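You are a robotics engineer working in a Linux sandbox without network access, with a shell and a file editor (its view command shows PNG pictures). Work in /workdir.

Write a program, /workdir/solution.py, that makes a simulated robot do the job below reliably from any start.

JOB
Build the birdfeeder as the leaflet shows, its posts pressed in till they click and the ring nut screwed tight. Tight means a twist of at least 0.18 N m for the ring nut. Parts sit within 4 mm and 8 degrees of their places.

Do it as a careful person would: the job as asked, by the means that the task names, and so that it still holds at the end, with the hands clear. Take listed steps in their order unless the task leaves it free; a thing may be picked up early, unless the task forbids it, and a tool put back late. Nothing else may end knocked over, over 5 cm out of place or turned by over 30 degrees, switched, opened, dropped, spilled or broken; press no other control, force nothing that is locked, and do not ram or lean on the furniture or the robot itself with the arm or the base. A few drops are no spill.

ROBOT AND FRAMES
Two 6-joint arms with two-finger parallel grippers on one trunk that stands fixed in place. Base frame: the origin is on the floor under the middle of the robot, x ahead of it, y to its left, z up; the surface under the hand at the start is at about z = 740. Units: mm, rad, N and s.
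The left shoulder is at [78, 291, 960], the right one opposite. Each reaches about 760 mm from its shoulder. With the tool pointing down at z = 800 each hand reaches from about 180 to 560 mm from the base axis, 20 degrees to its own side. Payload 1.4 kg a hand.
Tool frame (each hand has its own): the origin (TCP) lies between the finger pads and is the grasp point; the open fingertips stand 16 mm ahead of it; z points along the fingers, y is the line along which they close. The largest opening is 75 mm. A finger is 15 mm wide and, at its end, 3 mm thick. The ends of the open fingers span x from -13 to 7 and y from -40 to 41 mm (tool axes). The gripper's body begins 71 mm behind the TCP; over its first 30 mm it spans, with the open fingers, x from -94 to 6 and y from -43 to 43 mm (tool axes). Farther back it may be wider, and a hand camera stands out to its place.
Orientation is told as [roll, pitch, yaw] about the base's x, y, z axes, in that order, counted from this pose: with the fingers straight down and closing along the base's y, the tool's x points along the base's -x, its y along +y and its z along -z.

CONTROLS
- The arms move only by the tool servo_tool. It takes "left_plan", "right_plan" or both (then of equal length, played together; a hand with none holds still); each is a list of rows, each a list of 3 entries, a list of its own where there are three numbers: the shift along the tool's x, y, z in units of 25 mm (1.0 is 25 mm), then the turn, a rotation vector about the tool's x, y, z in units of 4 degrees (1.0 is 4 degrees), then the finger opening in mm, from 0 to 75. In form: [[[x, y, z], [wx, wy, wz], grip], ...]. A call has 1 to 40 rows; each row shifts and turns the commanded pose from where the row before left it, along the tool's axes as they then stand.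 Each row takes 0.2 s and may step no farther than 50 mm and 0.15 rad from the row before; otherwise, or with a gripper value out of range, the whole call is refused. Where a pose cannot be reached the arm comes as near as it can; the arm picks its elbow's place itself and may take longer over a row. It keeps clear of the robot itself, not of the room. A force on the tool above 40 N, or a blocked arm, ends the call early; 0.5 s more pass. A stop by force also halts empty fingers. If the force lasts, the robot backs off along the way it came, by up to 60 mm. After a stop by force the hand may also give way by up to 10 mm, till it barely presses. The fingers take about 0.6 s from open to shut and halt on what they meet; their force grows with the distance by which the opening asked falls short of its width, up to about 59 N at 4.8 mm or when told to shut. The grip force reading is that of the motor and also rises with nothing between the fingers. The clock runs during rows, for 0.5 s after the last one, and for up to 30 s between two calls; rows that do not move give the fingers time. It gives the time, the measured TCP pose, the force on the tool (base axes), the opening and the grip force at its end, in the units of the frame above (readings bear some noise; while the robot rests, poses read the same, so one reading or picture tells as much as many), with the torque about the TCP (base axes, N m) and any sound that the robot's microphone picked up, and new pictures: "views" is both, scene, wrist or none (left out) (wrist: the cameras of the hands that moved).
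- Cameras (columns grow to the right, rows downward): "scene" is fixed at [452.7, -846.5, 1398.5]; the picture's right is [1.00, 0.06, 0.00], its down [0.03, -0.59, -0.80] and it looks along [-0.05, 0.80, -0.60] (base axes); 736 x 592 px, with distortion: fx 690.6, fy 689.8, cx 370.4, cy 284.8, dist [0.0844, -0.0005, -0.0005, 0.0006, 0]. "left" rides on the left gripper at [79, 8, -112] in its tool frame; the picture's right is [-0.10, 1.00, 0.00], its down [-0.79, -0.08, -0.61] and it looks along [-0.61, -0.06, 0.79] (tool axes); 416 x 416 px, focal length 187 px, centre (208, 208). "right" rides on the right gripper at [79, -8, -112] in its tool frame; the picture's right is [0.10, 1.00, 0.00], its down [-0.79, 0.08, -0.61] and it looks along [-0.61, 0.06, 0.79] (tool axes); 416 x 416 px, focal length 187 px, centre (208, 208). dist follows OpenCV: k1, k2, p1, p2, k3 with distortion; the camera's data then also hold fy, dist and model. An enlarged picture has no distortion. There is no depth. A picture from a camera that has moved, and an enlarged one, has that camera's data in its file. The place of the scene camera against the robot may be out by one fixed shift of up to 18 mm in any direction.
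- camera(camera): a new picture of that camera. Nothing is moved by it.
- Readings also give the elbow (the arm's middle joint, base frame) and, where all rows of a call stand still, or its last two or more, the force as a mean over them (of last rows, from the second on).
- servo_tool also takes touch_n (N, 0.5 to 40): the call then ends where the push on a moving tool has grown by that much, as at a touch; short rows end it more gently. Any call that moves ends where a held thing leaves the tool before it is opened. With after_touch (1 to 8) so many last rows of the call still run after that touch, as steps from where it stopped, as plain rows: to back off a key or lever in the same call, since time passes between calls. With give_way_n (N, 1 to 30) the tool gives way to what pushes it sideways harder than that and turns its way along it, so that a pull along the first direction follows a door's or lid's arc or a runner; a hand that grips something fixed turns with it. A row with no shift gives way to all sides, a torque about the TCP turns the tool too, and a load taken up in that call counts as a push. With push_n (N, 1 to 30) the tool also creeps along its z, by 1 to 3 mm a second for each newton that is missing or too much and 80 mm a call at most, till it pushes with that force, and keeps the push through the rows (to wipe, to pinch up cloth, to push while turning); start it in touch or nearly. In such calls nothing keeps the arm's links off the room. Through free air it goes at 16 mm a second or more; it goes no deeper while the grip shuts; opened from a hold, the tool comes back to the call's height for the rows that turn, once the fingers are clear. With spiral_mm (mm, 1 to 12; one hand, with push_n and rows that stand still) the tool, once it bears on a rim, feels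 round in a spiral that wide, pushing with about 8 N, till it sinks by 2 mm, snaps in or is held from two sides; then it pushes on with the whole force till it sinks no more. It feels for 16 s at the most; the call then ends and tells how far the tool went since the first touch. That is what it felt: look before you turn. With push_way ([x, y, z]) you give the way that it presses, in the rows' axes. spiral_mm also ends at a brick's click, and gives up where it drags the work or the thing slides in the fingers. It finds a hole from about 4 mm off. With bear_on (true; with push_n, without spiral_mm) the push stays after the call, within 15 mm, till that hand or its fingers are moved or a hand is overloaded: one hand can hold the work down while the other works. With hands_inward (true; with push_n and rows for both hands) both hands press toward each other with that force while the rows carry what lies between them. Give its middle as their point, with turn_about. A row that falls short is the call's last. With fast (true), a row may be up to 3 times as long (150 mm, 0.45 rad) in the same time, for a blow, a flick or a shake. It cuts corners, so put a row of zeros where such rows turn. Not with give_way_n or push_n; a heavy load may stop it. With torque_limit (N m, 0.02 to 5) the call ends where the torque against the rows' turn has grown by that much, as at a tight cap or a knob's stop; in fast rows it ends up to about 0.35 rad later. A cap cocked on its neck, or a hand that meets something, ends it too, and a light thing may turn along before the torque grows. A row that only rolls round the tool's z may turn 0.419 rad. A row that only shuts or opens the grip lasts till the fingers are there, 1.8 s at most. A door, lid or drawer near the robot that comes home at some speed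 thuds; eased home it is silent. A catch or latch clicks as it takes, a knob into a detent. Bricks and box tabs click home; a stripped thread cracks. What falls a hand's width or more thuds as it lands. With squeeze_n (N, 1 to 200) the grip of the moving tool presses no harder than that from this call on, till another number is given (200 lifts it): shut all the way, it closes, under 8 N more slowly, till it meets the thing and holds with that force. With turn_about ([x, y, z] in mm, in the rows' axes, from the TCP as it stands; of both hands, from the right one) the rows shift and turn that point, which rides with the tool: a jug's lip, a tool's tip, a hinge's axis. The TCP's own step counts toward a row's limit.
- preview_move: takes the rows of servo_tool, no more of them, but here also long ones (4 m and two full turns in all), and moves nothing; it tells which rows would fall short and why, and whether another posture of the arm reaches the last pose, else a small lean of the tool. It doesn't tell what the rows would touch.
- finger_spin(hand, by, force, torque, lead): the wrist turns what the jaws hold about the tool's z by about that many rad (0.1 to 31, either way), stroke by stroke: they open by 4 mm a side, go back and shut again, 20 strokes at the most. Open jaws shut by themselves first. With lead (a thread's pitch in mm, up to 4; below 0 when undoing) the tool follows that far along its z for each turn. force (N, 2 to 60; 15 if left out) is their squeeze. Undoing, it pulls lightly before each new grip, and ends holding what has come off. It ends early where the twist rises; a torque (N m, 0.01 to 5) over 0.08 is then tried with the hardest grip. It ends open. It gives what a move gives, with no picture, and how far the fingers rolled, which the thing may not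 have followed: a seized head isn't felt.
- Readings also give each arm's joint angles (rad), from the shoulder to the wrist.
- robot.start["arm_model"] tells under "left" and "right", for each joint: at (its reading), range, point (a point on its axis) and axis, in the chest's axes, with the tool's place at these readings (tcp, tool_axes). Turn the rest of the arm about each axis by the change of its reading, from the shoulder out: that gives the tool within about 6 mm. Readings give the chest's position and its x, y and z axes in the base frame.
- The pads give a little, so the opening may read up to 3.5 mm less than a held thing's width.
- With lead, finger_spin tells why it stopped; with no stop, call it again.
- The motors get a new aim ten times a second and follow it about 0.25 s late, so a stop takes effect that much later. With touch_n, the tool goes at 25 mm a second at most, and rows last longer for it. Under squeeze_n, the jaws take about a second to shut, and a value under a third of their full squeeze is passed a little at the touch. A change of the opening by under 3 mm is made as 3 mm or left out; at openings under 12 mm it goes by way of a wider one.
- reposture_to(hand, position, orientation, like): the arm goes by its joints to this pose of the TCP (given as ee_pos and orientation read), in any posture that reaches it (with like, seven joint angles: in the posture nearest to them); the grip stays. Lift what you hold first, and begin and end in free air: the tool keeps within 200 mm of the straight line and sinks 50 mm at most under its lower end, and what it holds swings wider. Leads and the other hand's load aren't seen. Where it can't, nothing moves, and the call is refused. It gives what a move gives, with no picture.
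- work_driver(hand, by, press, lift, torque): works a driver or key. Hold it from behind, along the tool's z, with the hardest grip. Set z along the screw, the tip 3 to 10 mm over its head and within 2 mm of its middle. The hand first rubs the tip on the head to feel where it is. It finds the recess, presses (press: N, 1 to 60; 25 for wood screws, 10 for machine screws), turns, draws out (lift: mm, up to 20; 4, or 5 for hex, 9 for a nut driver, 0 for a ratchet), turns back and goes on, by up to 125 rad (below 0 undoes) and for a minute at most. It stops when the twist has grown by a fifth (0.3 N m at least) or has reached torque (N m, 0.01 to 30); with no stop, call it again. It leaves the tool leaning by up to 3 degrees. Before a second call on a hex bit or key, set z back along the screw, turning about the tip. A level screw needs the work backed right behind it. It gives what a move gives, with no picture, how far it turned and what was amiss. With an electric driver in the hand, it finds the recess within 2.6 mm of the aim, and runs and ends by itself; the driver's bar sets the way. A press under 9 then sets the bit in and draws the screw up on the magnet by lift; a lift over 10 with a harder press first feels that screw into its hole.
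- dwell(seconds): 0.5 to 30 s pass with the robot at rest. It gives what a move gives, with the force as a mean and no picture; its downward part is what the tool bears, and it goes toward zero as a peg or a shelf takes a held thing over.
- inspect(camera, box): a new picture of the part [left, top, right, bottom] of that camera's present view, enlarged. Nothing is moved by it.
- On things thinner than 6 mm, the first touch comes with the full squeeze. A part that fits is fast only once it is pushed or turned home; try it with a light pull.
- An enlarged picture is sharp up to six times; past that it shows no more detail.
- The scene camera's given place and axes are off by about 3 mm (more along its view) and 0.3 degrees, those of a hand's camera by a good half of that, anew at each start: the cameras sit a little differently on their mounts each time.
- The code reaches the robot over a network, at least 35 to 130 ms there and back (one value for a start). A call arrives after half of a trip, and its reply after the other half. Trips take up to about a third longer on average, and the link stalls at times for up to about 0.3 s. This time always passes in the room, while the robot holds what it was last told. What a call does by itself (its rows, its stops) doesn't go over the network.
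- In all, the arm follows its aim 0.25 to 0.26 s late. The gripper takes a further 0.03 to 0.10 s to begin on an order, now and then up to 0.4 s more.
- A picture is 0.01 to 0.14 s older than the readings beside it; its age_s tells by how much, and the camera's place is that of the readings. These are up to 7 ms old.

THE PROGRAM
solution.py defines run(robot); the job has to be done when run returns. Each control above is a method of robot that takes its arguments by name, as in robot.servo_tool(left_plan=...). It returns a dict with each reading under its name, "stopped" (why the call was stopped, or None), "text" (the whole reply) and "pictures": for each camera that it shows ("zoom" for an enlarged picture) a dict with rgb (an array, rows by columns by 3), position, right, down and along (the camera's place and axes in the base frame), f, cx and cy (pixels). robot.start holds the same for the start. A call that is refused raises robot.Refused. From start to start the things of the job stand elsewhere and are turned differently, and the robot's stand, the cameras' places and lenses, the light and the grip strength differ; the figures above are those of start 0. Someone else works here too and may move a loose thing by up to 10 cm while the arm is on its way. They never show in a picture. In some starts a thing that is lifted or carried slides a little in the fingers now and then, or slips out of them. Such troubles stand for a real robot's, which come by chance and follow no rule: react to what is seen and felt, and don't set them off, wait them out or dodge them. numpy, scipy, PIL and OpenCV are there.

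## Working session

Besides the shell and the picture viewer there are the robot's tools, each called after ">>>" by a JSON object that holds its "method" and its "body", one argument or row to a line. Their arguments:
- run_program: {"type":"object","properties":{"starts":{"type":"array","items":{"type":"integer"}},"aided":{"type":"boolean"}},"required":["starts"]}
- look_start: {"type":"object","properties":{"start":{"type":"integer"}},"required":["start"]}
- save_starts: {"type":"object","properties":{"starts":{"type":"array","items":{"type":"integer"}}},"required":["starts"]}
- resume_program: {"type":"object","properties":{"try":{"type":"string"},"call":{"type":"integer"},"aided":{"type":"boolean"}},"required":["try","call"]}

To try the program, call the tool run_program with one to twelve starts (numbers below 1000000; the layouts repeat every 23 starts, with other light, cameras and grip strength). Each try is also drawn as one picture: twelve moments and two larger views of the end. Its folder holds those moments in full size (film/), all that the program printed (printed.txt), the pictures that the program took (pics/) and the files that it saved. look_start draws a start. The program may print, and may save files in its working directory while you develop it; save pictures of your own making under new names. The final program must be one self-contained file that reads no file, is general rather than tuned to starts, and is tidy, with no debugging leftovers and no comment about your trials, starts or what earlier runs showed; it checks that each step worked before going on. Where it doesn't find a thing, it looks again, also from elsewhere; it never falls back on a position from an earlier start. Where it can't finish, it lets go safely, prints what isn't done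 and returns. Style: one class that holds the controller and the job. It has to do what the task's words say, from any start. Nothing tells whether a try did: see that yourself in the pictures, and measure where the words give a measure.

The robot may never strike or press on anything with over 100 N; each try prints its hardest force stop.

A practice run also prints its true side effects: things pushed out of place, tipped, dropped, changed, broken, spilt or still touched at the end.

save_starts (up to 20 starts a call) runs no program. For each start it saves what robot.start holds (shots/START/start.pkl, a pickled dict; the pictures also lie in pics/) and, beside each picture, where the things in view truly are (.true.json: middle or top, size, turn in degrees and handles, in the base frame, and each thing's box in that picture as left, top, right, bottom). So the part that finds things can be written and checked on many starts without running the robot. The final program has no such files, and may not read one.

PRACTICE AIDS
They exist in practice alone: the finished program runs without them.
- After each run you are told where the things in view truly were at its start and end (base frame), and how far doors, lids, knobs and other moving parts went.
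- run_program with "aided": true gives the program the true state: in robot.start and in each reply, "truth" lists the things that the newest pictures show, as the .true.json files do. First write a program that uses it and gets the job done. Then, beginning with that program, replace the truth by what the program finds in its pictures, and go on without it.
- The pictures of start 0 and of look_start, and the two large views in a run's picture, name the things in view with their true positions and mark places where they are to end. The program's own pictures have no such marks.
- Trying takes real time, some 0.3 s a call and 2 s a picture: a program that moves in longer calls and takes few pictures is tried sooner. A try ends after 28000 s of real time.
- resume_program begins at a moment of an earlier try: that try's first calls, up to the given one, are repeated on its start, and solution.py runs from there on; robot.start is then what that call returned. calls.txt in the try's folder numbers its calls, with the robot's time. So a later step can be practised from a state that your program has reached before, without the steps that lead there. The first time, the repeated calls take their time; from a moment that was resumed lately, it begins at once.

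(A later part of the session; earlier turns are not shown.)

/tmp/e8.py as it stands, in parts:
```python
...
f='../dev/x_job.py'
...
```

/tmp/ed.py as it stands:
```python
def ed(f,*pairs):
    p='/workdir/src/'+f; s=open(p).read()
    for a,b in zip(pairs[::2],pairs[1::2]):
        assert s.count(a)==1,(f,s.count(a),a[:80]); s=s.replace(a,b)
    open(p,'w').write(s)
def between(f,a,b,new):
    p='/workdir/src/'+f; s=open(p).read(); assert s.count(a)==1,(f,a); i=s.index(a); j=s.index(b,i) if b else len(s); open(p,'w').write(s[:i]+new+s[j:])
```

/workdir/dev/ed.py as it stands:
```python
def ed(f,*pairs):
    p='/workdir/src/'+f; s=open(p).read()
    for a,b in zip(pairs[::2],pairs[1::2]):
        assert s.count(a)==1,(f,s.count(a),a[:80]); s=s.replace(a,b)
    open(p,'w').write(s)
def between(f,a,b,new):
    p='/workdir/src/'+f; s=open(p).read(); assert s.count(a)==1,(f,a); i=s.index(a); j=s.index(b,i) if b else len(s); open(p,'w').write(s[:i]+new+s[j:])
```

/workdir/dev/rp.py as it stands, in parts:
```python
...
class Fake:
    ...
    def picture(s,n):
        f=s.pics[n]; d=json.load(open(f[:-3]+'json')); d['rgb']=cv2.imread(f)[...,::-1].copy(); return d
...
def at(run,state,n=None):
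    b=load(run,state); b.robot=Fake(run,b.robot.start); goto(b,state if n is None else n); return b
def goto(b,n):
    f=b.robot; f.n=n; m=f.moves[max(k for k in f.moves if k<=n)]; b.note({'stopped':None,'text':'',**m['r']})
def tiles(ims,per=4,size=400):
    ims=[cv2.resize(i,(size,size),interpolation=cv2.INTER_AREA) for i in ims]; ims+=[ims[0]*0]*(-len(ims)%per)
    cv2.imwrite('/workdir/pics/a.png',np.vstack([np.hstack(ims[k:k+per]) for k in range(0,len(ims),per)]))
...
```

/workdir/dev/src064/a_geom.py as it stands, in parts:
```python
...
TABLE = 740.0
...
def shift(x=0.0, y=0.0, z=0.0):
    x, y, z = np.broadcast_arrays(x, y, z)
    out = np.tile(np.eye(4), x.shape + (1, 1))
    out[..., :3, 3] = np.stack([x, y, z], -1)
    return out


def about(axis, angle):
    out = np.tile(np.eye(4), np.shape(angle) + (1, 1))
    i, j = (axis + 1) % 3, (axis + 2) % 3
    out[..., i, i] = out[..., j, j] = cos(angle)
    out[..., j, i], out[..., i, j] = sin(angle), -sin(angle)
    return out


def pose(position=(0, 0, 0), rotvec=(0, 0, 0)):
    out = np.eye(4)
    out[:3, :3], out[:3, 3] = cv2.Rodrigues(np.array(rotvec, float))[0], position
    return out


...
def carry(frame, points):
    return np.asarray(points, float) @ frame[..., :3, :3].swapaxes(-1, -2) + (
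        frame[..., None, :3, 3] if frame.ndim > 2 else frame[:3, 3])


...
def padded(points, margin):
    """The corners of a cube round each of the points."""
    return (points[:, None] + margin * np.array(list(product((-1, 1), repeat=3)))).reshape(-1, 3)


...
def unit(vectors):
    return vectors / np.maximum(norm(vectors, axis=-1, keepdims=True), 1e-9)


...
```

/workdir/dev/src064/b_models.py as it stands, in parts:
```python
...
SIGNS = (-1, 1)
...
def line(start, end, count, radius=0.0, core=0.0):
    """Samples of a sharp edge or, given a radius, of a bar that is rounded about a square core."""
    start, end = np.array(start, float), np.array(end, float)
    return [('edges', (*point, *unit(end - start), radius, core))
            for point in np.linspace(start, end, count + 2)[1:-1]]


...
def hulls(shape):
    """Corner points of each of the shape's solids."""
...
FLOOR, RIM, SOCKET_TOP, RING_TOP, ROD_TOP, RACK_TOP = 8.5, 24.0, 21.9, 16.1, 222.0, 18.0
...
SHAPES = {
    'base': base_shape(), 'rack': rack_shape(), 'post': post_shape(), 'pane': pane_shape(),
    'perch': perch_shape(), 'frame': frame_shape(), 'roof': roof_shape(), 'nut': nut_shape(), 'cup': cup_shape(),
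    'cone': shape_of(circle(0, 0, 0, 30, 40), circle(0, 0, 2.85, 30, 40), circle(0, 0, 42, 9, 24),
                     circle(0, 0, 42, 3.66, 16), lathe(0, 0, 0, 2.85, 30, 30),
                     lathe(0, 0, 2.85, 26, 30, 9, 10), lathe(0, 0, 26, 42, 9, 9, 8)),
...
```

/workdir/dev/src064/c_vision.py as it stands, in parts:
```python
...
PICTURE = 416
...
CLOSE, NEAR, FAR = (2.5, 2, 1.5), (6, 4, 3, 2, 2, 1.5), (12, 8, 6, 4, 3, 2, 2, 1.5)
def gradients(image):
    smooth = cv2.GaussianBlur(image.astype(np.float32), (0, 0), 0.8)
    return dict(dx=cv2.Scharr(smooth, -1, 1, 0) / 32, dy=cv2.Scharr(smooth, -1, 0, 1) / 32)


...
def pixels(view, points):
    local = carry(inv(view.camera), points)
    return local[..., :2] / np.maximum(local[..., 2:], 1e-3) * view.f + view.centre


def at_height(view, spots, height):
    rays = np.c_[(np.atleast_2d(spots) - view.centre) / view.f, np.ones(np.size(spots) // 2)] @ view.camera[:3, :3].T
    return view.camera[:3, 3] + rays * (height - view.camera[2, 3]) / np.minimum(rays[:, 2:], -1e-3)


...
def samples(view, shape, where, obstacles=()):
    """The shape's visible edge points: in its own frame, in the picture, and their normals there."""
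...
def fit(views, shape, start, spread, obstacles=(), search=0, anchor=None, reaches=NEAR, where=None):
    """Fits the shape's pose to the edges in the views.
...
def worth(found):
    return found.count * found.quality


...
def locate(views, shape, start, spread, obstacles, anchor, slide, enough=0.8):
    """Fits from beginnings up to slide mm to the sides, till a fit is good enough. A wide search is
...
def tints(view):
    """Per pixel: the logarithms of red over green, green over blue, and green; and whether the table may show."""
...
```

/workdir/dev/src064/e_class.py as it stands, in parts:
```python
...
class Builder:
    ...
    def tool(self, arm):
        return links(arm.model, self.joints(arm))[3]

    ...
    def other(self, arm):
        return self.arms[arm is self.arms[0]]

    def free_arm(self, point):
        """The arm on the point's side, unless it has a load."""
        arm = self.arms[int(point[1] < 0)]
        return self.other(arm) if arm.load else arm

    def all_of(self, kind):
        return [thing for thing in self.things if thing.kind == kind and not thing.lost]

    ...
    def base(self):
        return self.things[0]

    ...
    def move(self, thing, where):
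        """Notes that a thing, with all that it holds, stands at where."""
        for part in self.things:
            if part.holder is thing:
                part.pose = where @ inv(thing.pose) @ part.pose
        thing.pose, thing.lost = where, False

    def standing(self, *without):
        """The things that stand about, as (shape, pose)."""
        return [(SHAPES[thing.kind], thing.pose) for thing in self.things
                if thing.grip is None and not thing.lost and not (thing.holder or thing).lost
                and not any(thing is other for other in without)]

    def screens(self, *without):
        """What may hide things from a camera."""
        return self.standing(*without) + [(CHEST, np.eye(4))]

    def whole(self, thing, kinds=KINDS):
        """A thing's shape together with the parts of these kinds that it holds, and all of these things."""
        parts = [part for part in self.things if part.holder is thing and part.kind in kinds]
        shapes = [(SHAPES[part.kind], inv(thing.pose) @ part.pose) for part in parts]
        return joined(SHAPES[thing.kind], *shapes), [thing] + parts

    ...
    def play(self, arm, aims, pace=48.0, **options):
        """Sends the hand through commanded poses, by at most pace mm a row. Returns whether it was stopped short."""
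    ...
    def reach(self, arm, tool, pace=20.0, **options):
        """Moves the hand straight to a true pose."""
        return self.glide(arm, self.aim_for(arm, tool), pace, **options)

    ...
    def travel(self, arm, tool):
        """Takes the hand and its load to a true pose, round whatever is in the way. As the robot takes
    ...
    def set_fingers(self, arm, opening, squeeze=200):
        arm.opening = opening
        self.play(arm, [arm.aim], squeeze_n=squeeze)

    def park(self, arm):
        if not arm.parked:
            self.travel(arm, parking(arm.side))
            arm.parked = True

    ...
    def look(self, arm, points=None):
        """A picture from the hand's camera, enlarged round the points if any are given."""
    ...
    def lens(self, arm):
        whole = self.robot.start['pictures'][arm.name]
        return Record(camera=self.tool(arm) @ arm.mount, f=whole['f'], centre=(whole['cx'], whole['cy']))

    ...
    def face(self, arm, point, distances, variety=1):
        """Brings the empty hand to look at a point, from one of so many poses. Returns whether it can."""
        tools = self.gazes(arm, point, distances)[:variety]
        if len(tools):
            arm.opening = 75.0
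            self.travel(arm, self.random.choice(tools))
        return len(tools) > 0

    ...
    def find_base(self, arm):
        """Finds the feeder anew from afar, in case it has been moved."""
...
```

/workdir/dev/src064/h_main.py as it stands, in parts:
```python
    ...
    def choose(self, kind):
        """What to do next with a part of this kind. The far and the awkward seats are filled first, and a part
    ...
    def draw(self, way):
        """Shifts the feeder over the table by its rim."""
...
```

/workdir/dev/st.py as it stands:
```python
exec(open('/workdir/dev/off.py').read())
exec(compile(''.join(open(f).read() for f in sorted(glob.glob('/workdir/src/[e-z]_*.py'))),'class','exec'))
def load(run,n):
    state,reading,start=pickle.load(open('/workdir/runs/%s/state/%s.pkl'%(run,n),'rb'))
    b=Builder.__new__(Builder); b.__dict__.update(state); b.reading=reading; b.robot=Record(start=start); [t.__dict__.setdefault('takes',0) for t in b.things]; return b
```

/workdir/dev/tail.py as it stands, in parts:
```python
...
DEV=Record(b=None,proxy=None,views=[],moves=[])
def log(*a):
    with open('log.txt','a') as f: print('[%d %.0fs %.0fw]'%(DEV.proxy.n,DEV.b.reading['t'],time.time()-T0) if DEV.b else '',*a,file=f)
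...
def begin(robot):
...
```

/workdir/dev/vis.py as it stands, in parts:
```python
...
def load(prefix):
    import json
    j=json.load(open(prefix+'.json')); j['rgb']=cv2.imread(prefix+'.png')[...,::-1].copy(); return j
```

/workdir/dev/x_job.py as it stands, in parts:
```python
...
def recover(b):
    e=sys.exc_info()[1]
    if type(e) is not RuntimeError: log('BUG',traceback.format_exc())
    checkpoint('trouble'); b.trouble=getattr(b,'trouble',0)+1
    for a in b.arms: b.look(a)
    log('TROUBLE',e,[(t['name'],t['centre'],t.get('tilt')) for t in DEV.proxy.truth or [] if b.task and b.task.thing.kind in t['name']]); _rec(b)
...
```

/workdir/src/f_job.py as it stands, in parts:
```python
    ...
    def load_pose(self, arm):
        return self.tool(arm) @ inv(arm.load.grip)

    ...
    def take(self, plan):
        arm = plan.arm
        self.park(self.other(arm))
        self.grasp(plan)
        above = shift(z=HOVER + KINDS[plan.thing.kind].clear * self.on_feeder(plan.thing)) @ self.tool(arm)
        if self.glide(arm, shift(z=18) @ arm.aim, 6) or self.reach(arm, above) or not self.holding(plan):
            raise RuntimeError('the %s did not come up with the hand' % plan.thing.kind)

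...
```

View /workdir/pics/a.png

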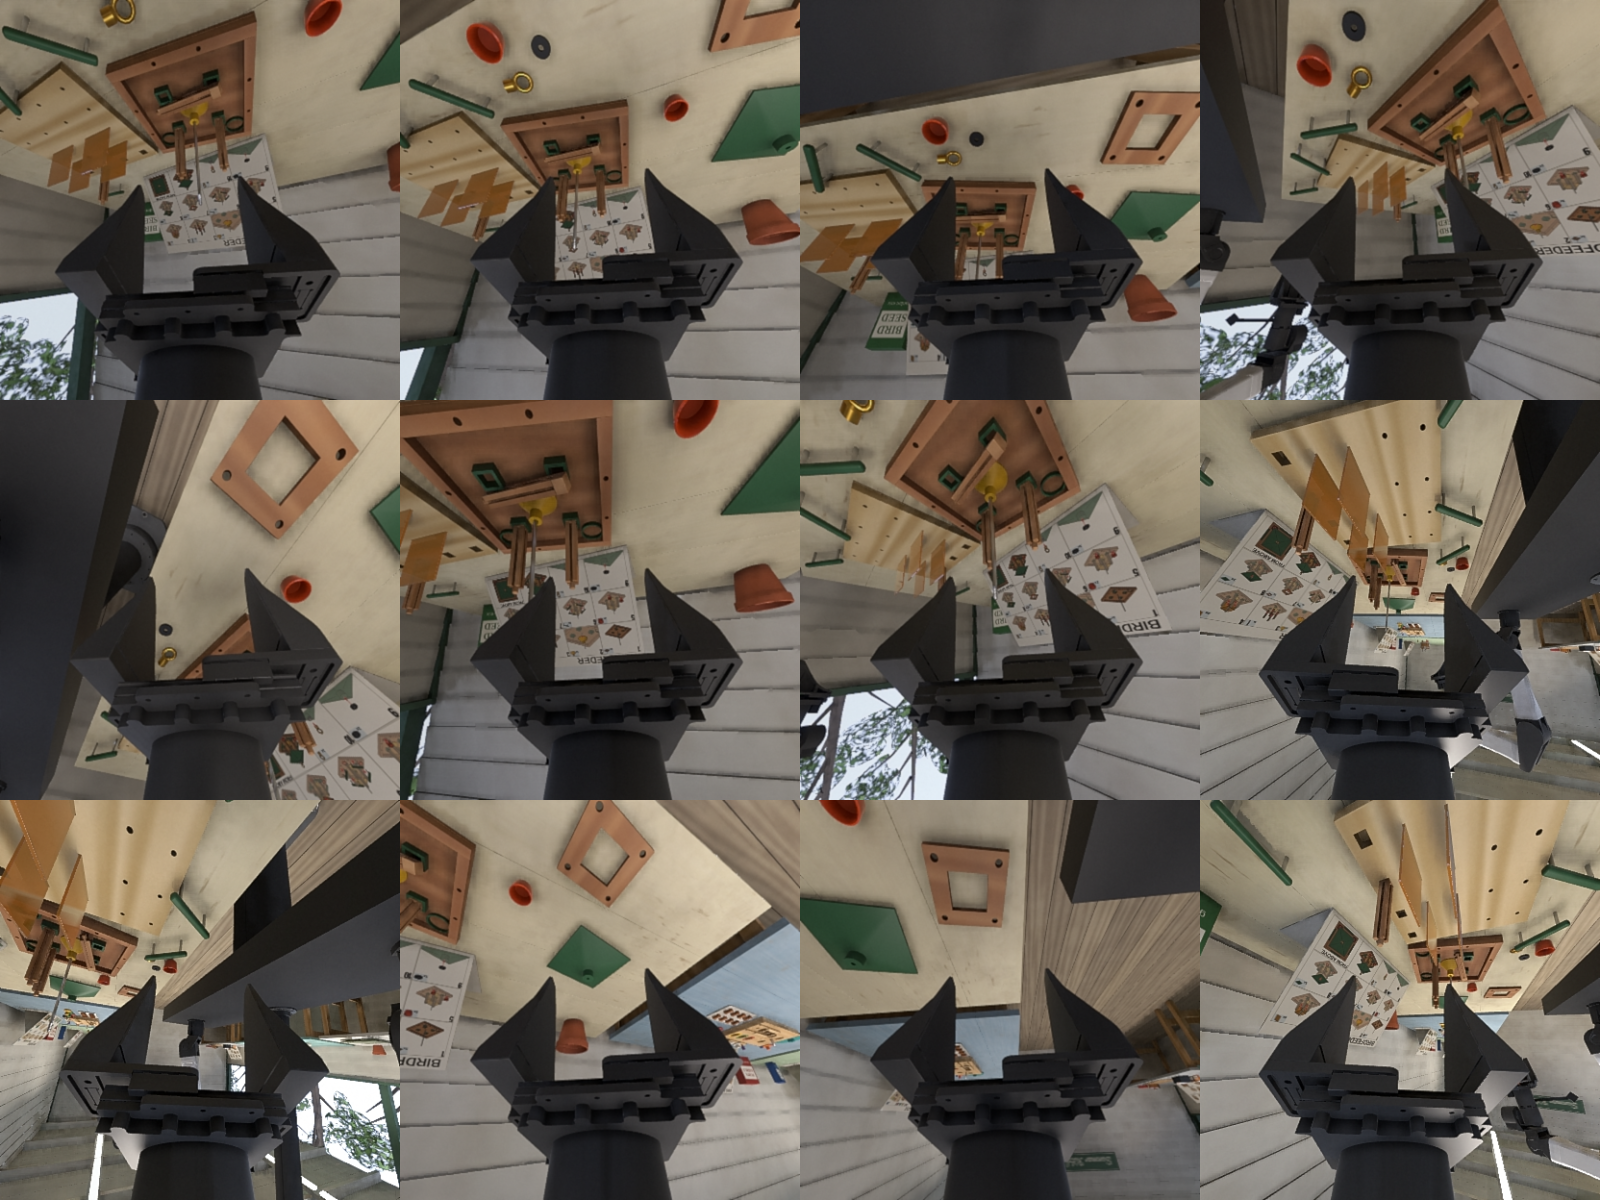

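```bash
cd /workdir; sed -n 27,62p src/c_vision.py; sed -n 1,95p src/a_geom.py
```

```text
    return local[..., :2] / np.maximum(local[..., 2:], 1e-3) * view.f + view.centre


def at_height(view, spots, height):
    rays = np.c_[(np.atleast_2d(spots) - view.centre) / view.f, np.ones(np.size(spots) // 2)] @ view.camera[:3, :3].T
    return view.camera[:3, 3] + rays * (height - view.camera[2, 3]) / np.minimum(rays[:, 2:], -1e-3)


def outline(shape, eye):
    """Points and directions of the shape's edges and contours, as seen from eye."""
    points, along, radius, core = np.split(shape.edges, (3, 6, 7), axis=1)
    out = unit(np.cross(along, points - eye))
    out = radius * out + core * np.sign(out.round(3))
    bars = radius[:, 0] > 0
    x, y, z, r, slope, side = shape.flanks.T
    ratio = (r + slope * (eye[2] - z)) / np.maximum(np.hypot(eye[0] - x, eye[1] - y), 1e-6)
    angle = np.arctan2(eye[1] - y, eye[0] - x) + side * np.arccos(np.clip(ratio, -1, 1))
    rim = np.c_[x + r * cos(angle), y + r * sin(angle), z]
    up = unit(np.c_[slope * cos(angle), slope * sin(angle), np.ones(len(z))]) * (np.abs(ratio) < 1)[:, None]
    return np.vstack([points + out, (points - out)[bars], rim]), np.vstack([along, along[bars], up])


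def hidden(shape, eye, points, grow=-0.15):
    """Which points the shape's solids hide from eye."""
    rays = points - eye
    rays[np.abs(rays) < 1e-9] = 1e-9
    middle, half = shape.blocks[:, None, :3], shape.blocks[:, None, 3:] + grow
    a, b = (middle - half - eye) / rays, (middle + half - eye) / rays
    enter, leave = np.minimum(a, b).max(2), np.maximum(a, b).min(2)
    out = ((enter < leave) & (enter < 1) & (leave > 0)).any(0)
    for x, y, foot, top, r, slope in shape.lathes:
        a, b = (foot - grow - eye[2]) / rays[:, 2], (top + grow - eye[2]) / rays[:, 2]
        enter, leave = np.maximum(np.minimum(a, b), 0), np.minimum(np.maximum(a, b), 1)
        off, r, growth = eye[:2] - (x, y), r + grow + slope * (eye[2] - foot), slope * rays[:, 2]
        a, b = (rays[:, :2] ** 2).sum(1) - growth ** 2, rays[:, :2] @ off - r * growth
        t = np.array([enter, leave, np.clip(-b / np.where(np.abs(a) < 1e-9, 1e-9, a), enter, leave)])
"""Builds the birdfeeder with two soft arms, guided by the cameras on the hands.

Poses are 4 x 4 matrices (or stacks of them) in mm. A part's own frame has its origin in the
middle of its foot and its z pointing up, as the part stands in the finished feeder.
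"""
from itertools import product
from types import SimpleNamespace as Record

import cv2
import numpy as np
from numpy import cos, pi, radians, sin
from numpy.linalg import inv, norm
from scipy.ndimage import binary_fill_holes
from scipy.optimize import least_squares
from scipy.sparse.csgraph import dijkstra
from scipy.spatial.distance import cdist
from scipy.spatial.transform import Rotation

TABLE = 740.0


# ---------------------------------------------------------------- poses

def shift(x=0.0, y=0.0, z=0.0):
    x, y, z = np.broadcast_arrays(x, y, z)
    out = np.tile(np.eye(4), x.shape + (1, 1))
    out[..., :3, 3] = np.stack([x, y, z], -1)
    return out


def about(axis, angle):
    out = np.tile(np.eye(4), np.shape(angle) + (1, 1))
    i, j = (axis + 1) % 3, (axis + 2) % 3
    out[..., i, i] = out[..., j, j] = cos(angle)
    out[..., j, i], out[..., i, j] = sin(angle), -sin(angle)
    return out


def pose(position=(0, 0, 0), rotvec=(0, 0, 0)):
    out = np.eye(4)
    out[:3, :3], out[:3, 3] = cv2.Rodrigues(np.array(rotvec, float))[0], position
    return out


def turn_of(frame):
    return Rotation.from_matrix(frame[..., :3, :3]).as_rotvec()


def carry(frame, points):
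    return np.asarray(points, float) @ frame[..., :3, :3].swapaxes(-1, -2) + (
        frame[..., None, :3, 3] if frame.ndim > 2 else frame[:3, 3])


def nudged(frame, step, pivot):
    """The frame shifted by step[:3] and turned about the pivot by step[3:], in the outer axes."""
    return pose(pivot + step[:3], step[3:]) @ shift(*-pivot) @ frame


def gap(start, end):
    """The step that nudges one frame, about its origin, onto the other."""
    return np.r_[end[:3, 3] - start[:3, 3], turn_of(end @ inv(start))]


def abreast(start, end, frame):
    """The pose on the straight line through start and end that is abreast of the frame."""
    step = gap(start, end)
    return nudged(start, step * ((frame - start)[:3, 3] @ step[:3]) / (step[:3] @ step[:3] + 1e-6), start[:3, 3])


def padded(points, margin):
    """The corners of a cube round each of the points."""
    return (points[:, None] + margin * np.array(list(product((-1, 1), repeat=3)))).reshape(-1, 3)


def yaw_of(frame):
    return np.arctan2(frame[1, 0], frame[0, 0])


def unit(vectors):
    return vectors / np.maximum(norm(vectors, axis=-1, keepdims=True), 1e-9)


def pointing(yaw, tilt):
    """The tool with its fingers swung up from straight down by tilt, toward the heading yaw."""
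    return about(2, yaw) @ about(1, pi - tilt)


def read_pose(reply, hand):
    turn = Rotation.from_euler('xyz', reply[hand + '_orientation'])
    return pose(reply[hand + '_ee_pos'], turn.as_rotvec()) @ about(1, pi)


def camera_pose(picture):
    axes = Rotation.from_matrix(np.array([picture[key] for key in ('right', 'down', 'along')]).T)
    return pose(picture['position'], axes.as_rotvec())
```

```bash
cd /workdir; cat >> src/c_vision.py <<'E'

def strange_lines(view, region, things):
    """The ends of the longest straight edges in a region of the view that the things don't explain."""
    edges = cv2.Canny(np.int16(16 * view.dx), np.int16(16 * view.dy), 20, 50) * region
    for shape, where in things:
        _, spots, normals = samples(view, shape, where)
        along = normals[:, ::-1] * (9, -9)
        cv2.polylines(edges, np.int32(np.stack([spots - along, spots + along], 1)), False, 0, 6)
    lines = cv2.HoughLinesP(edges, 1, pi / 180, 20, minLineLength=30, maxLineGap=6)
    return [] if lines is None else sorted(lines.reshape(-1, 2, 2), key=lambda ends: -norm(ends[0] - ends[1]))[:12]


def posts_along(view, ends):
    """Poses of a post that lies or leans along a line of the picture."""
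    for heights, way, slide in product(((26, 26), (26, 90), (90, 26)), SIGNS, (53, 83)):
        a, b = (at_height(view, spot, TABLE + z)[0] for spot, z in zip(ends, heights))
        x, y, z = way * unit(b - a)
        yield shift(*(a + b) / 2) @ about(2, np.arctan2(y, x)) @ about(1, np.arccos(z)) @ shift(z=-slide)

E
cat > /tmp/t1.py <<'E'
exec(open('/workdir/dev/rp.py').read())
import time
b=at('064_start71',357)
ims=[]
for n in (236,238,242,246,248,253):
    goto(b,n-1); arm=b.arms[0 if n<250 else 1]
    view=b.look(arm)
    region=np.zeros((416,416),np.uint8)
    for t in b.things:
        if t.kind in('base','rack'):
            c=np.vstack(hulls(SHAPES[t.kind])); c=c[c[:,2]<30]
            cv2.fillConvexPoly(region,cv2.convexHull(np.int32(pixels(view,carry(t.pose,c)).clip(-2000,2000))),1)
    region&=tints(view)[1]
    t0=time.time()
    L=strange_lines(view,region,b.standing())
    sh=SHAPES['post']
    fs=sorted((fit([view],sh,s,(15,15,8,12,12,8),b.screens(),12,reaches=NEAR) for e in L for s in posts_along(view,e)),key=lambda f:-worth(f))
    print(n,len(L),round(time.time()-t0,1),[(round(f.quality,2),f.count,f.pivot.round(),f.pose[:3,2].round(2)) for f in fs[:2]])
    im=draw(view,[(sh,fs[0].pose)] if fs else [],2,b.screens())
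    for e in L: cv2.line(im,tuple((2*e[0]).tolist()),tuple((2*e[1]).tolist()),(0,255,0),1)
    ims.append(im)
tiles(ims,3,540)
E
python3 /tmp/t1.py
```

```text
236 3 1.9 [(np.float64(0.59), np.int64(82), array([383., 253., 807.]), array([-0.83,  0.05,  0.56])), (np.float64(0.63), np.int64(77), array([428., 252., 766.]), array([ 0.98, -0.14, -0.11]))]
238 0 0.0 []
242 1 0.6 [(np.float64(0.59), np.int64(70), array([331., 255., 809.]), array([ 0.58,  0.27, -0.77])), (np.float64(0.55), np.int64(51), array([348., 264., 785.]), array([ 0.57,  0.27, -0.77]))]
246 6 3.8 [(np.float64(0.65), np.int64(89), array([373.,  95., 814.]), array([0.14, 0.61, 0.78])), (np.float64(0.62), np.int64(82), array([371.,  96., 814.]), array([-0.16, -0.6 , -0.78]))]
248 1 0.7 [(np.float64(0.44), np.int64(57), array([457., 191., 765.]), array([-0.18, -0.98,  0.09])), (np.float64(0.38), np.int64(56), array([438., 227., 808.]), array([-0.34,  0.66,  0.68]))]
253 7 3.9 [(np.float64(0.65), np.int64(67), array([360., -85., 765.]), array([ 0.07,  1.  , -0.03])), (np.float64(0.55), np.int64(72), array([ 359., -120.,  790.]), array([ 0.06,  0.9 , -0.43]))]
```

View /workdir/pics/a.png

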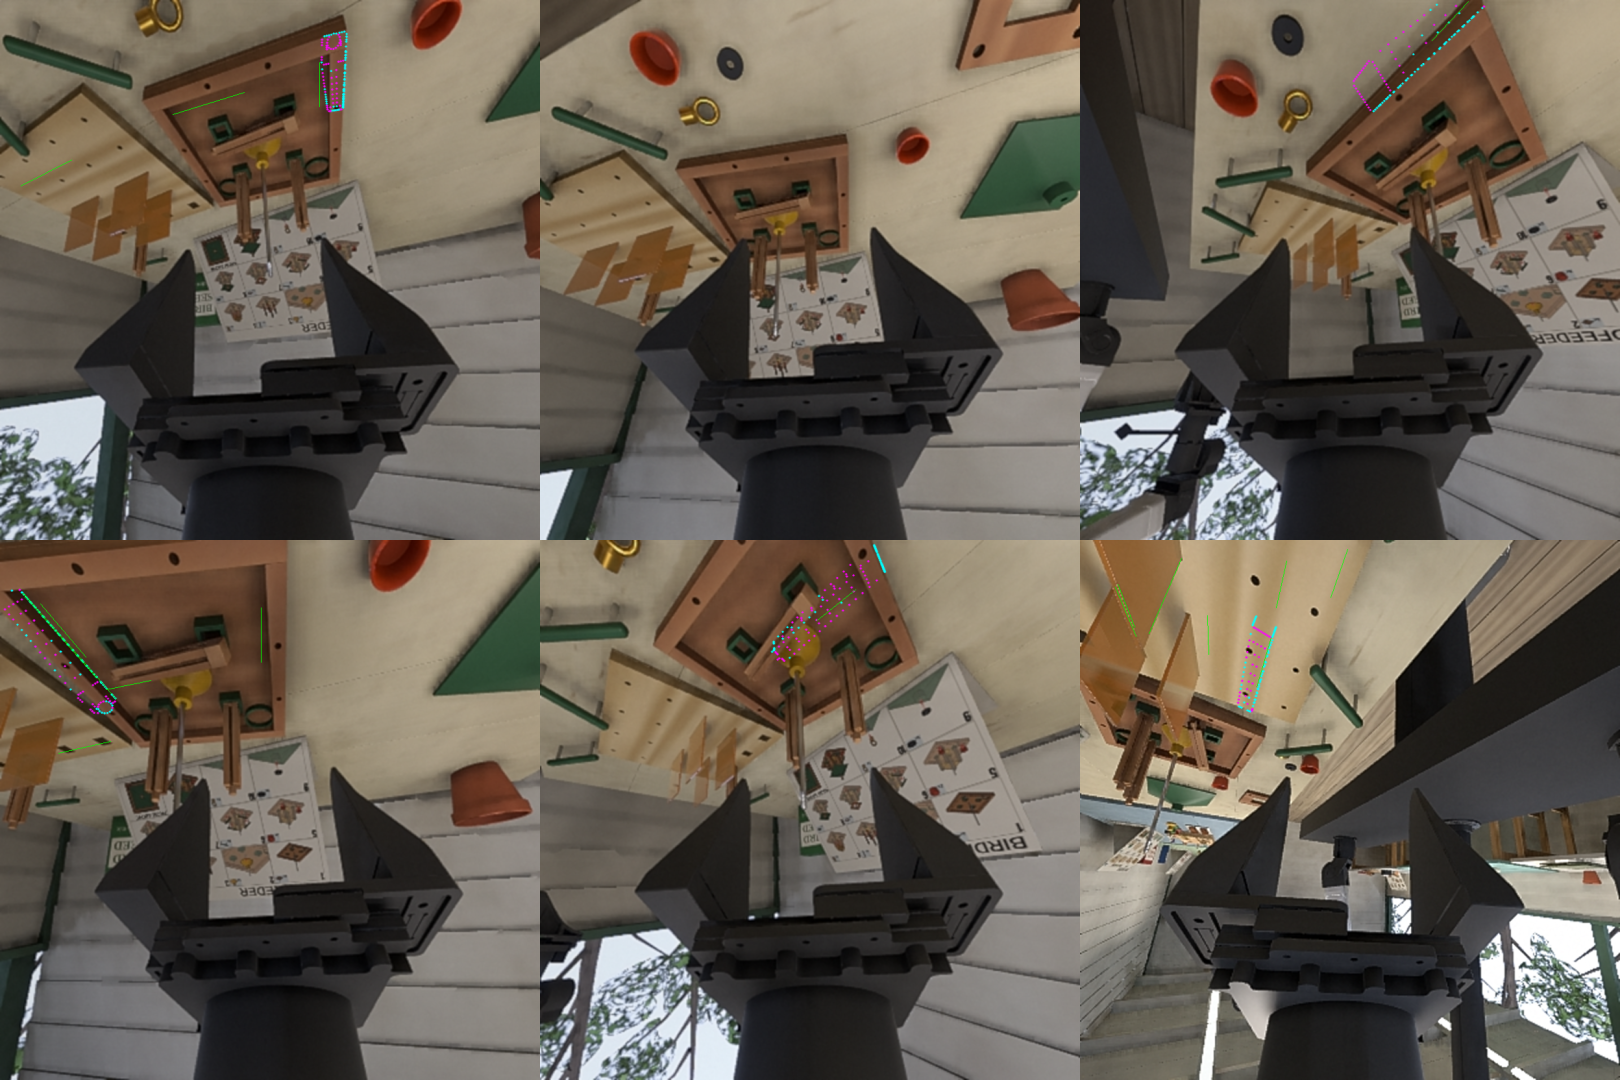

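```bash
cd /workdir; cat > /tmp/e.py <<'E'
exec(open('/workdir/dev/ed.py').read())
s=open('/workdir/src/c_vision.py').read()
s=s[:s.index('def strange_lines')]+'''def unexplained(view, things):
    """The view without the edges of the things, given as (shape, pose)."""
    across = np.zeros((*view.rgb.shape[:2], 2), np.float32)
    for shape, where in things:
        for spot, normal in zip(*samples(view, shape, where)[1:]):
            along = normal[::-1] * (14, -14)
            cv2.line(across, np.int32(spot - along), np.int32(spot + along), normal, 7)
    keep = np.abs(view.dx * across[..., :1] + view.dy * across[..., 1:]) < 0.96 * np.hypot(view.dx, view.dy)
    return Record(**{**vars(view), 'dx': view.dx * keep, 'dy': view.dy * keep})


def posts_along_edges(view, region):
    """Poses of a post that lies or leans along one of the longest straight edges in a region of the view."""
    edges = cv2.Canny(np.int16(16 * view.dx), np.int16(16 * view.dy), 20, 50) * region
    lines = cv2.HoughLinesP(edges, 1, pi / 180, 25, minLineLength=40, maxLineGap=12)
    lines = [] if lines is None else sorted(lines.reshape(-1, 2, 2), key=lambda ends: -norm(ends[0] - ends[1]))
    for ends, heights, way, slide in product(lines[:12], ((26, 26), (26, 90), (90, 26)), SIGNS, (53, 83)):
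        a, b = (at_height(view, spot, TABLE + z)[0] for spot, z in zip(ends, heights))
        x, y, z = way * unit(b - a)
        yield shift(*(a + b) / 2) @ about(2, np.arctan2(y, x)) @ about(1, np.arccos(z)) @ shift(z=-slide)


'''
open('/workdir/src/c_vision.py','w').write(s)
E
python3 /tmp/e.py; cat build.sh; cat > dev/x_drop.py <<'E'
def mosaic(b,arm,points,tag):
    spots=pixels(b.lens(arm),points).clip(0,PICTURE); half=min(np.ptp(spots,axis=0).max()/2+4,208); mid=((spots.min(0)+spots.max(0))/2).clip(half,PICTURE-half)
    v=b.look(arm,points); w=2*half/3; rows=[]
    for j in range(3):
        row=[]
        for i in range(3):
            x,y=mid-half+(i*w,j*w); r=b.robot.inspect(camera=arm.name,box=[float(max(x,0)),float(max(y,0)),float(min(x+w,416)),float(min(y+w,416))]); p=r['pictures']['zoom']; row.append({k:p[k] for k in('rgb','f','cx','cy')})
        rows+=row
    os.makedirs('m',exist_ok=True)
    pickle.dump(dict(view=Record(rgb=v.rgb,f=v.f,centre=v.centre,camera=v.camera,balls=v.balls),tiles=rows,truth=DEV.proxy.truth,things=b.things,arm=arm.name),open('m/%d_%s.pkl'%(DEV.proxy.n,tag),'wb'))
def record(b,body,tag,n=2):
    c=np.vstack(hulls(SHAPES[body.kind])); c=carry(body.pose,c[c[:,2]<=RIM]); mid=c.mean(0); arm=b.free_arm(mid); b.park(b.other(arm))
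    for k in range(n):
        if b.face(arm,mid,(300,360),20): mosaic(b,arm,padded(c,25),tag)
def drop(b,kind,where):
    p=b.choose(kind); b.take(p); arm=p.arm
    if where is not None:
        t=b.tool(arm).copy(); b.reach(arm,shift(z=70)@t); t=b.tool(arm); b.travel(arm,shift(*(where-b.load_pose(arm)[:2,3]))@t)
    b.set_fingers(arm,40); b.play(arm,[arm.aim]*6); b.recover()
def run(robot):
    b,_=begin(robot); b.random=np.random.default_rng()
    rack=b.all_of('rack')[0]
    try:
        b.recover(); b.find_base(b.arms[0])
        record(b,b.base,'base',3)
        drop(b,'post',None); record(b,rack,'rack',2)
        drop(b,'pane',None); record(b,rack,'rack',1)
        drop(b,'pane',None); record(b,rack,'rack',1)
    except Exception: log(traceback.format_exc()); print('EXC')
E
./build.sh drop
```

```text
#!/bin/bash
# build.sh [experiment]  -> solution.py
cd /workdir
if [ -z "$1" ]; then cat src/[a-z]_*.py > solution.py; else cat src/[a-z]_*.py dev/tail.py dev/x_$1.py > solution.py; fi
python3 -m py_compile solution.py && wc -l solution.py
2426 solution.py
```

>>> {"method": "resume_program", "body": {
  "try": "064_start71",
  "call": 232,
  "aided": true
}}

```text
start 71: the program ran to its end; ended at 443 s after 108 calls; force stops 0; side effects: birds post is still touched; picture: runs/065_start71/film.png
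truly, at the start (base frame, mm): birdfeeder base middle [464.0, 138.0, 851.0], turned 79.0 degrees; seed cone middle [528.0, 373.0, 761.0], turned -154.0 degrees; amber pane middle [473.0, -83.0, 798.0], turned -90.0 degrees; bird perch middle [262.0, -297.0, 761.0], turned 49.0 degrees; amber pane middle [473.0, -207.0, 798.0], turned -90.0 degrees; bird perch middle [665.0, -298.0, 761.0], turned 84.0 degrees; amber pane middle [421.0, -83.0, 798.0], turned -90.0 degrees; bird perch middle [261.0, -111.0, 761.0], turned -34.0 degrees; amber pane middle [421.0, -207.0, 798.0], turned -90.0 degrees; bird perch middle [268.0, 27.0, 761.0], turned 42.0 degrees; jelly cup middle [233.0, 116.0, 753.0], turned 2.0 degrees; jelly cup middle [408.0, 349.0, 753.0], turned -97.0 degrees; top frame middle [293.0, 463.0, 746.0], turned 171.0 degrees; birdfeeder roof middle [526.0, 541.0, 773.0], turned -102.0 degrees; roof washer middle [263.0, 173.0, 742.0], turned -168.0 degrees; corner post middle [530.0, -40.0, 812.0], turned -90.0 degrees
truly, at the end (base frame, mm): birdfeeder base middle [465.0, 138.0, 851.0], turned 80.0 degrees; seed cone middle [466.0, 138.0, 769.0], turned 179.0 degrees; amber pane middle [473.0, -83.0, 798.0], turned -90.0 degrees; bird perch middle [262.0, -297.0, 761.0], turned 49.0 degrees; amber pane middle [469.0, -207.0, 798.0], turned -90.0 degrees; bird perch middle [665.0, -298.0, 761.0], turned 84.0 degrees; amber pane middle [421.0, -83.0, 798.0], turned -90.0 degrees; bird perch middle [261.0, -111.0, 761.0], turned -34.0 degrees; amber pane middle [418.0, -207.0, 798.0], turned -90.0 degrees; bird perch middle [268.0, 27.0, 761.0], turned 42.0 degrees; jelly cup middle [233.0, 116.0, 753.0], turned 2.0 degrees; jelly cup middle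 [408.0, 349.0, 753.0], turned -97.0 degrees; top frame middle [293.0, 463.0, 746.0], turned 171.0 degrees; birdfeeder roof middle [526.0, 541.0, 773.0], turned -102.0 degrees; roof washer middle [263.0, 173.0, 742.0], turned -168.0 degrees; corner post middle [517.0, 174.0, 816.0], turned 170.0 degrees
EXC
```

```bash
cd /workdir; tail -8 runs/065_start71/log.txt | cut -c1-200; ls runs/065_start71/m; cat > dev/mos.py <<'E'
exec(open('/workdir/dev/rp.py').read())
def mos(f):
    d=pickle.load(open(f,'rb')); t=d['tiles']; v=d['view']
    d['big']=np.vstack([np.hstack([t[3*j+i]['rgb'] for i in range(3)]) for j in range(3)]); d['f']=t[0]['f']; d['c']=np.array([t[0]['cx'],t[0]['cy']])-0.5
    d['view']=Record(**vars(v),**gradients(v.rgb)); return d
def crop(d,points):
    v=d['view']; big=Record(camera=v.camera,f=d['f'],centre=d['c']); s=pixels(big,points); half=np.ptp(s,axis=0).max()/2+12; mid=(s.min(0)+s.max(0))/2; k=208/half
    src=cv2.GaussianBlur(d['big'],(0,0),0.5/k) if k<0.8 else d['big']
    rgb=cv2.warpAffine(src,np.array([[k,0,207.5-k*mid[0]],[0,k,207.5-k*mid[1]]]),(416,416),flags=cv2.INTER_CUBIC,borderMode=cv2.BORDER_REPLICATE)
    return Record(rgb=rgb,f=d['f']*k,centre=(d['c']-mid)*k+207.5,camera=v.camera,balls=v.balls,**gradients(rgb))
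E
cat > /tmp/t1.py <<'E'
exec(open('/workdir/dev/mos.py').read())
ds=[mos(f) for f in sorted(glob.glob('runs/065_start71/m/*'))]
print([t for t in ds[0]['truth'] if 'post' in t['name']])
tiles([d['big'][...,::-1] for d in ds],3,560)
E
python3 /tmp/t1.py
```

```text
    self.step(arm, tool)
    ~~~~~~~~~^^^^^^^^^^^
  File "solution.py", line 2390, in g
    r=f(self,arm,*a,**k); p=getattr(self,'p',None)
  File "solution.py", line 1243, in step
    raise RuntimeError('the %s hand is held back' % arm.name)
RuntimeError: the right hand is held back

245_base.pkl
256_base.pkl
267_base.pkl
294_rack.pkl
305_rack.pkl
331_rack.pkl
[{'name': 'corner post', 'centre': [517.0, 174.0, 816.0], 'size': [18.0, 18.0, 136.0], 'yaw': 170.0, 'tilt': 0, 'foot_top_z': [748.0, 884.0]}]
```

View /workdir/pics/a.png

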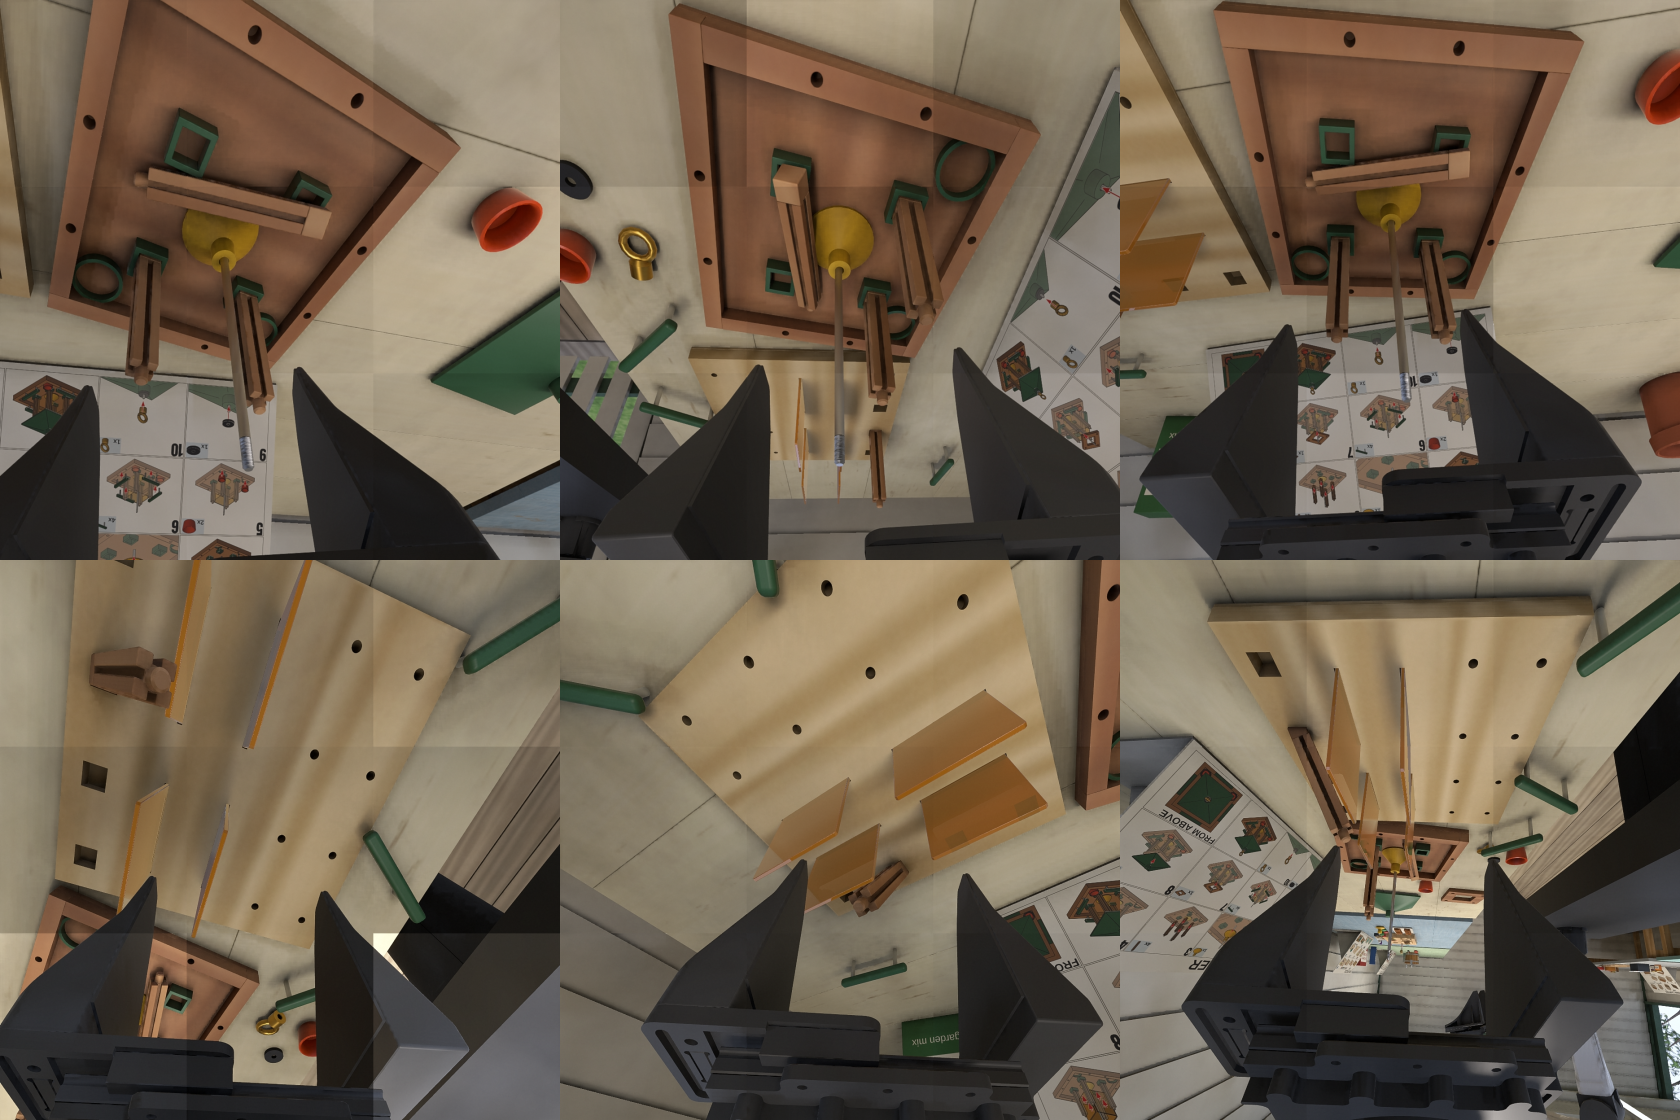

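```bash
cd /workdir; cat > /tmp/t1.py <<'E'
exec(open('/workdir/dev/mos.py').read())
import time
b=load('064_start71',357)
ds=[mos(f) for f in sorted(glob.glob('runs/065_start71/m/*base*'))]
ims=[]; sh=SHAPES['post']
for d in ds:
    b.things=d['things']; c=np.vstack(hulls(SHAPES['base'])); c=carry(b.base.pose,c[c[:,2]<=RIM])
    view=crop(d,c); shape,parts=b.whole(b.base)
    f=locate([view],shape,b.base.pose,(10,10,4,1.3,1.3,3),b.screens(*parts),shape.middle,10); b.move(b.base,f.pose)
    region=np.zeros((416,416),np.uint8); cv2.fillConvexPoly(region,cv2.convexHull(np.int32(pixels(view,c))),1); region&=tints(view)[1]
    t0=time.time(); u=unexplained(view,b.standing())
    fs=sorted((fit([u],sh,s,(15,15,8,12,12,8),b.screens(),14,reaches=NEAR) for s in posts_along_edges(u,region)),key=lambda f:-worth(f))
    print(f.quality,len(fs),round(time.time()-t0,1))
    for k,f in enumerate(fs[:6]):
        z=unexplained(crop(d,padded(carry(f.pose,np.vstack(hulls(sh))),15)),b.standing())
        g=max((fit([z],sh,f.pose@shift(z=68)@about(0,fl)@about(2,r)@shift(z=-68),(15,15,10,12,12,8),b.screens(),14,reaches=FAR) for r in radians([0,22,45,67]) for fl in(0,pi)),key=worth)
        print('  ',round(f.quality,2),f.count,f.pivot.round(),f.pose[:3,2].round(2),'->',round(g.quality,2),g.count,g.pivot.round(),g.pose[:3,2].round(2),g.pose[2,:2].round(2))
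        if k==0: ims.append(draw(view,[(sh,f.pose)],1,b.screens()))
        if k<2: ims.append(draw(z,[(sh,g.pose)],1,b.screens()))
    ims.append(cv2.cvtColor(cv2.Canny(np.int16(16 * u.dx), np.int16(16 * u.dy), 20, 50)*region,cv2.COLOR_GRAY2BGR))
tiles(ims,4,416)
E
python3 /tmp/t1.py
```

```text
0.8081725312145289 144 7.9
   0.66 84 [435. 135. 770.] [ 0.03 -1.   -0.07] -> 0.91 111 [439. 136. 767.] [ 0.04 -0.99 -0.1 ] [-0.89  0.44]
   0.66 84 [435. 135. 770.] [ 0.03 -1.   -0.07] -> 0.91 111 [439. 136. 767.] [ 0.04 -0.99 -0.1 ] [-0.89  0.44]
   0.58 79 [461. 221. 792.] [ 0.88  0.14 -0.46] -> 0.53 72 [461. 222. 792.] [ 0.88  0.14 -0.46] [-0.7   0.54]
   0.57 78 [465. 219. 794.] [ 0.92  0.09 -0.39] -> 0.52 71 [466. 220. 794.] [ 0.88  0.14 -0.46] [0.54 0.7 ]
   0.57 78 [464. 219. 794.] [ 0.91  0.1  -0.4 ] -> 0.53 73 [461. 221. 793.] [ 0.88  0.13 -0.45] [0.54 0.71]
   0.6 73 [435. 145. 771.] [-0.03  1.    0.07] -> 0.78 87 [438. 146. 769.] [-0.05  0.99  0.12] [-0.91 -0.4 ]
0.8400435255712732 144 7.8
   0.66 75 [408. 252. 807.] [0.21 0.79 0.57] -> 0.54 80 [409. 252. 808.] [0.21 0.79 0.58] [-0.81  0.12]
   0.59 79 [402. 227. 787.] [-0.21 -0.8  -0.56] -> 0.61 83 [403. 232. 791.] [-0.21 -0.73 -0.65] [-0.75 -0.12]
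   0.57 78 [373. 147. 799.] [-0.21 -0.96 -0.19] -> 0.53 72 [373. 149. 800.] [-0.2  -0.96 -0.17] [-0.97 -0.18]
   0.67 63 [408. 249. 808.] [-0.21 -0.82 -0.54] -> 0.53 78 [409. 252. 808.] [0.21 0.79 0.57] [-0.81  0.12]
   0.55 71 [373. 184. 766.] [-0.18 -0.98 -0.01] -> 0.55 70 [373. 184. 766.] [-0.18 -0.98 -0.01] [-0.98 -0.18]
   0.51 76 [373. 151. 797.] [0.21 0.95 0.22] -> 0.5 69 [373. 150. 796.] [-0.21 -0.95 -0.21] [-0.96 -0.18]
0.8543788187372708 144 8.1
   0.82 99 [436. 135. 767.] [ 0.07 -0.99 -0.15] -> 0.87 94 [439. 135. 768.] [ 0.05 -0.99 -0.11] [-0.9   0.43]
   0.81 96 [437. 135. 767.] [ 0.07 -0.99 -0.14] -> 0.9 96 [439. 135. 768.] [ 0.05 -0.99 -0.11] [-0.89  0.43]
   0.69 79 [438. 135. 766.] [ 0.03 -1.   -0.08] -> 0.82 89 [440. 135. 767.] [ 0.03 -1.   -0.08] [-0.87  0.48]
   0.61 78 [433. 144. 774.] [ 0.02  1.   -0.04] -> 0.74 90 [440. 146. 768.] [-0.03  1.    0.07] [-0.48  0.87]
   0.62 76 [437. 146. 767.] [-0.06  0.99  0.1 ] -> 0.75 92 [439. 146. 768.] [-0.04  1.    0.09] [-0.48  0.87]
   0.57 77 [429.  48. 804.] [ 0.91 -0.23 -0.33] -> 0.56 76 [418.  48. 799.] [ 0.88 -0.25 -0.39] [-0.22  0.89]
```

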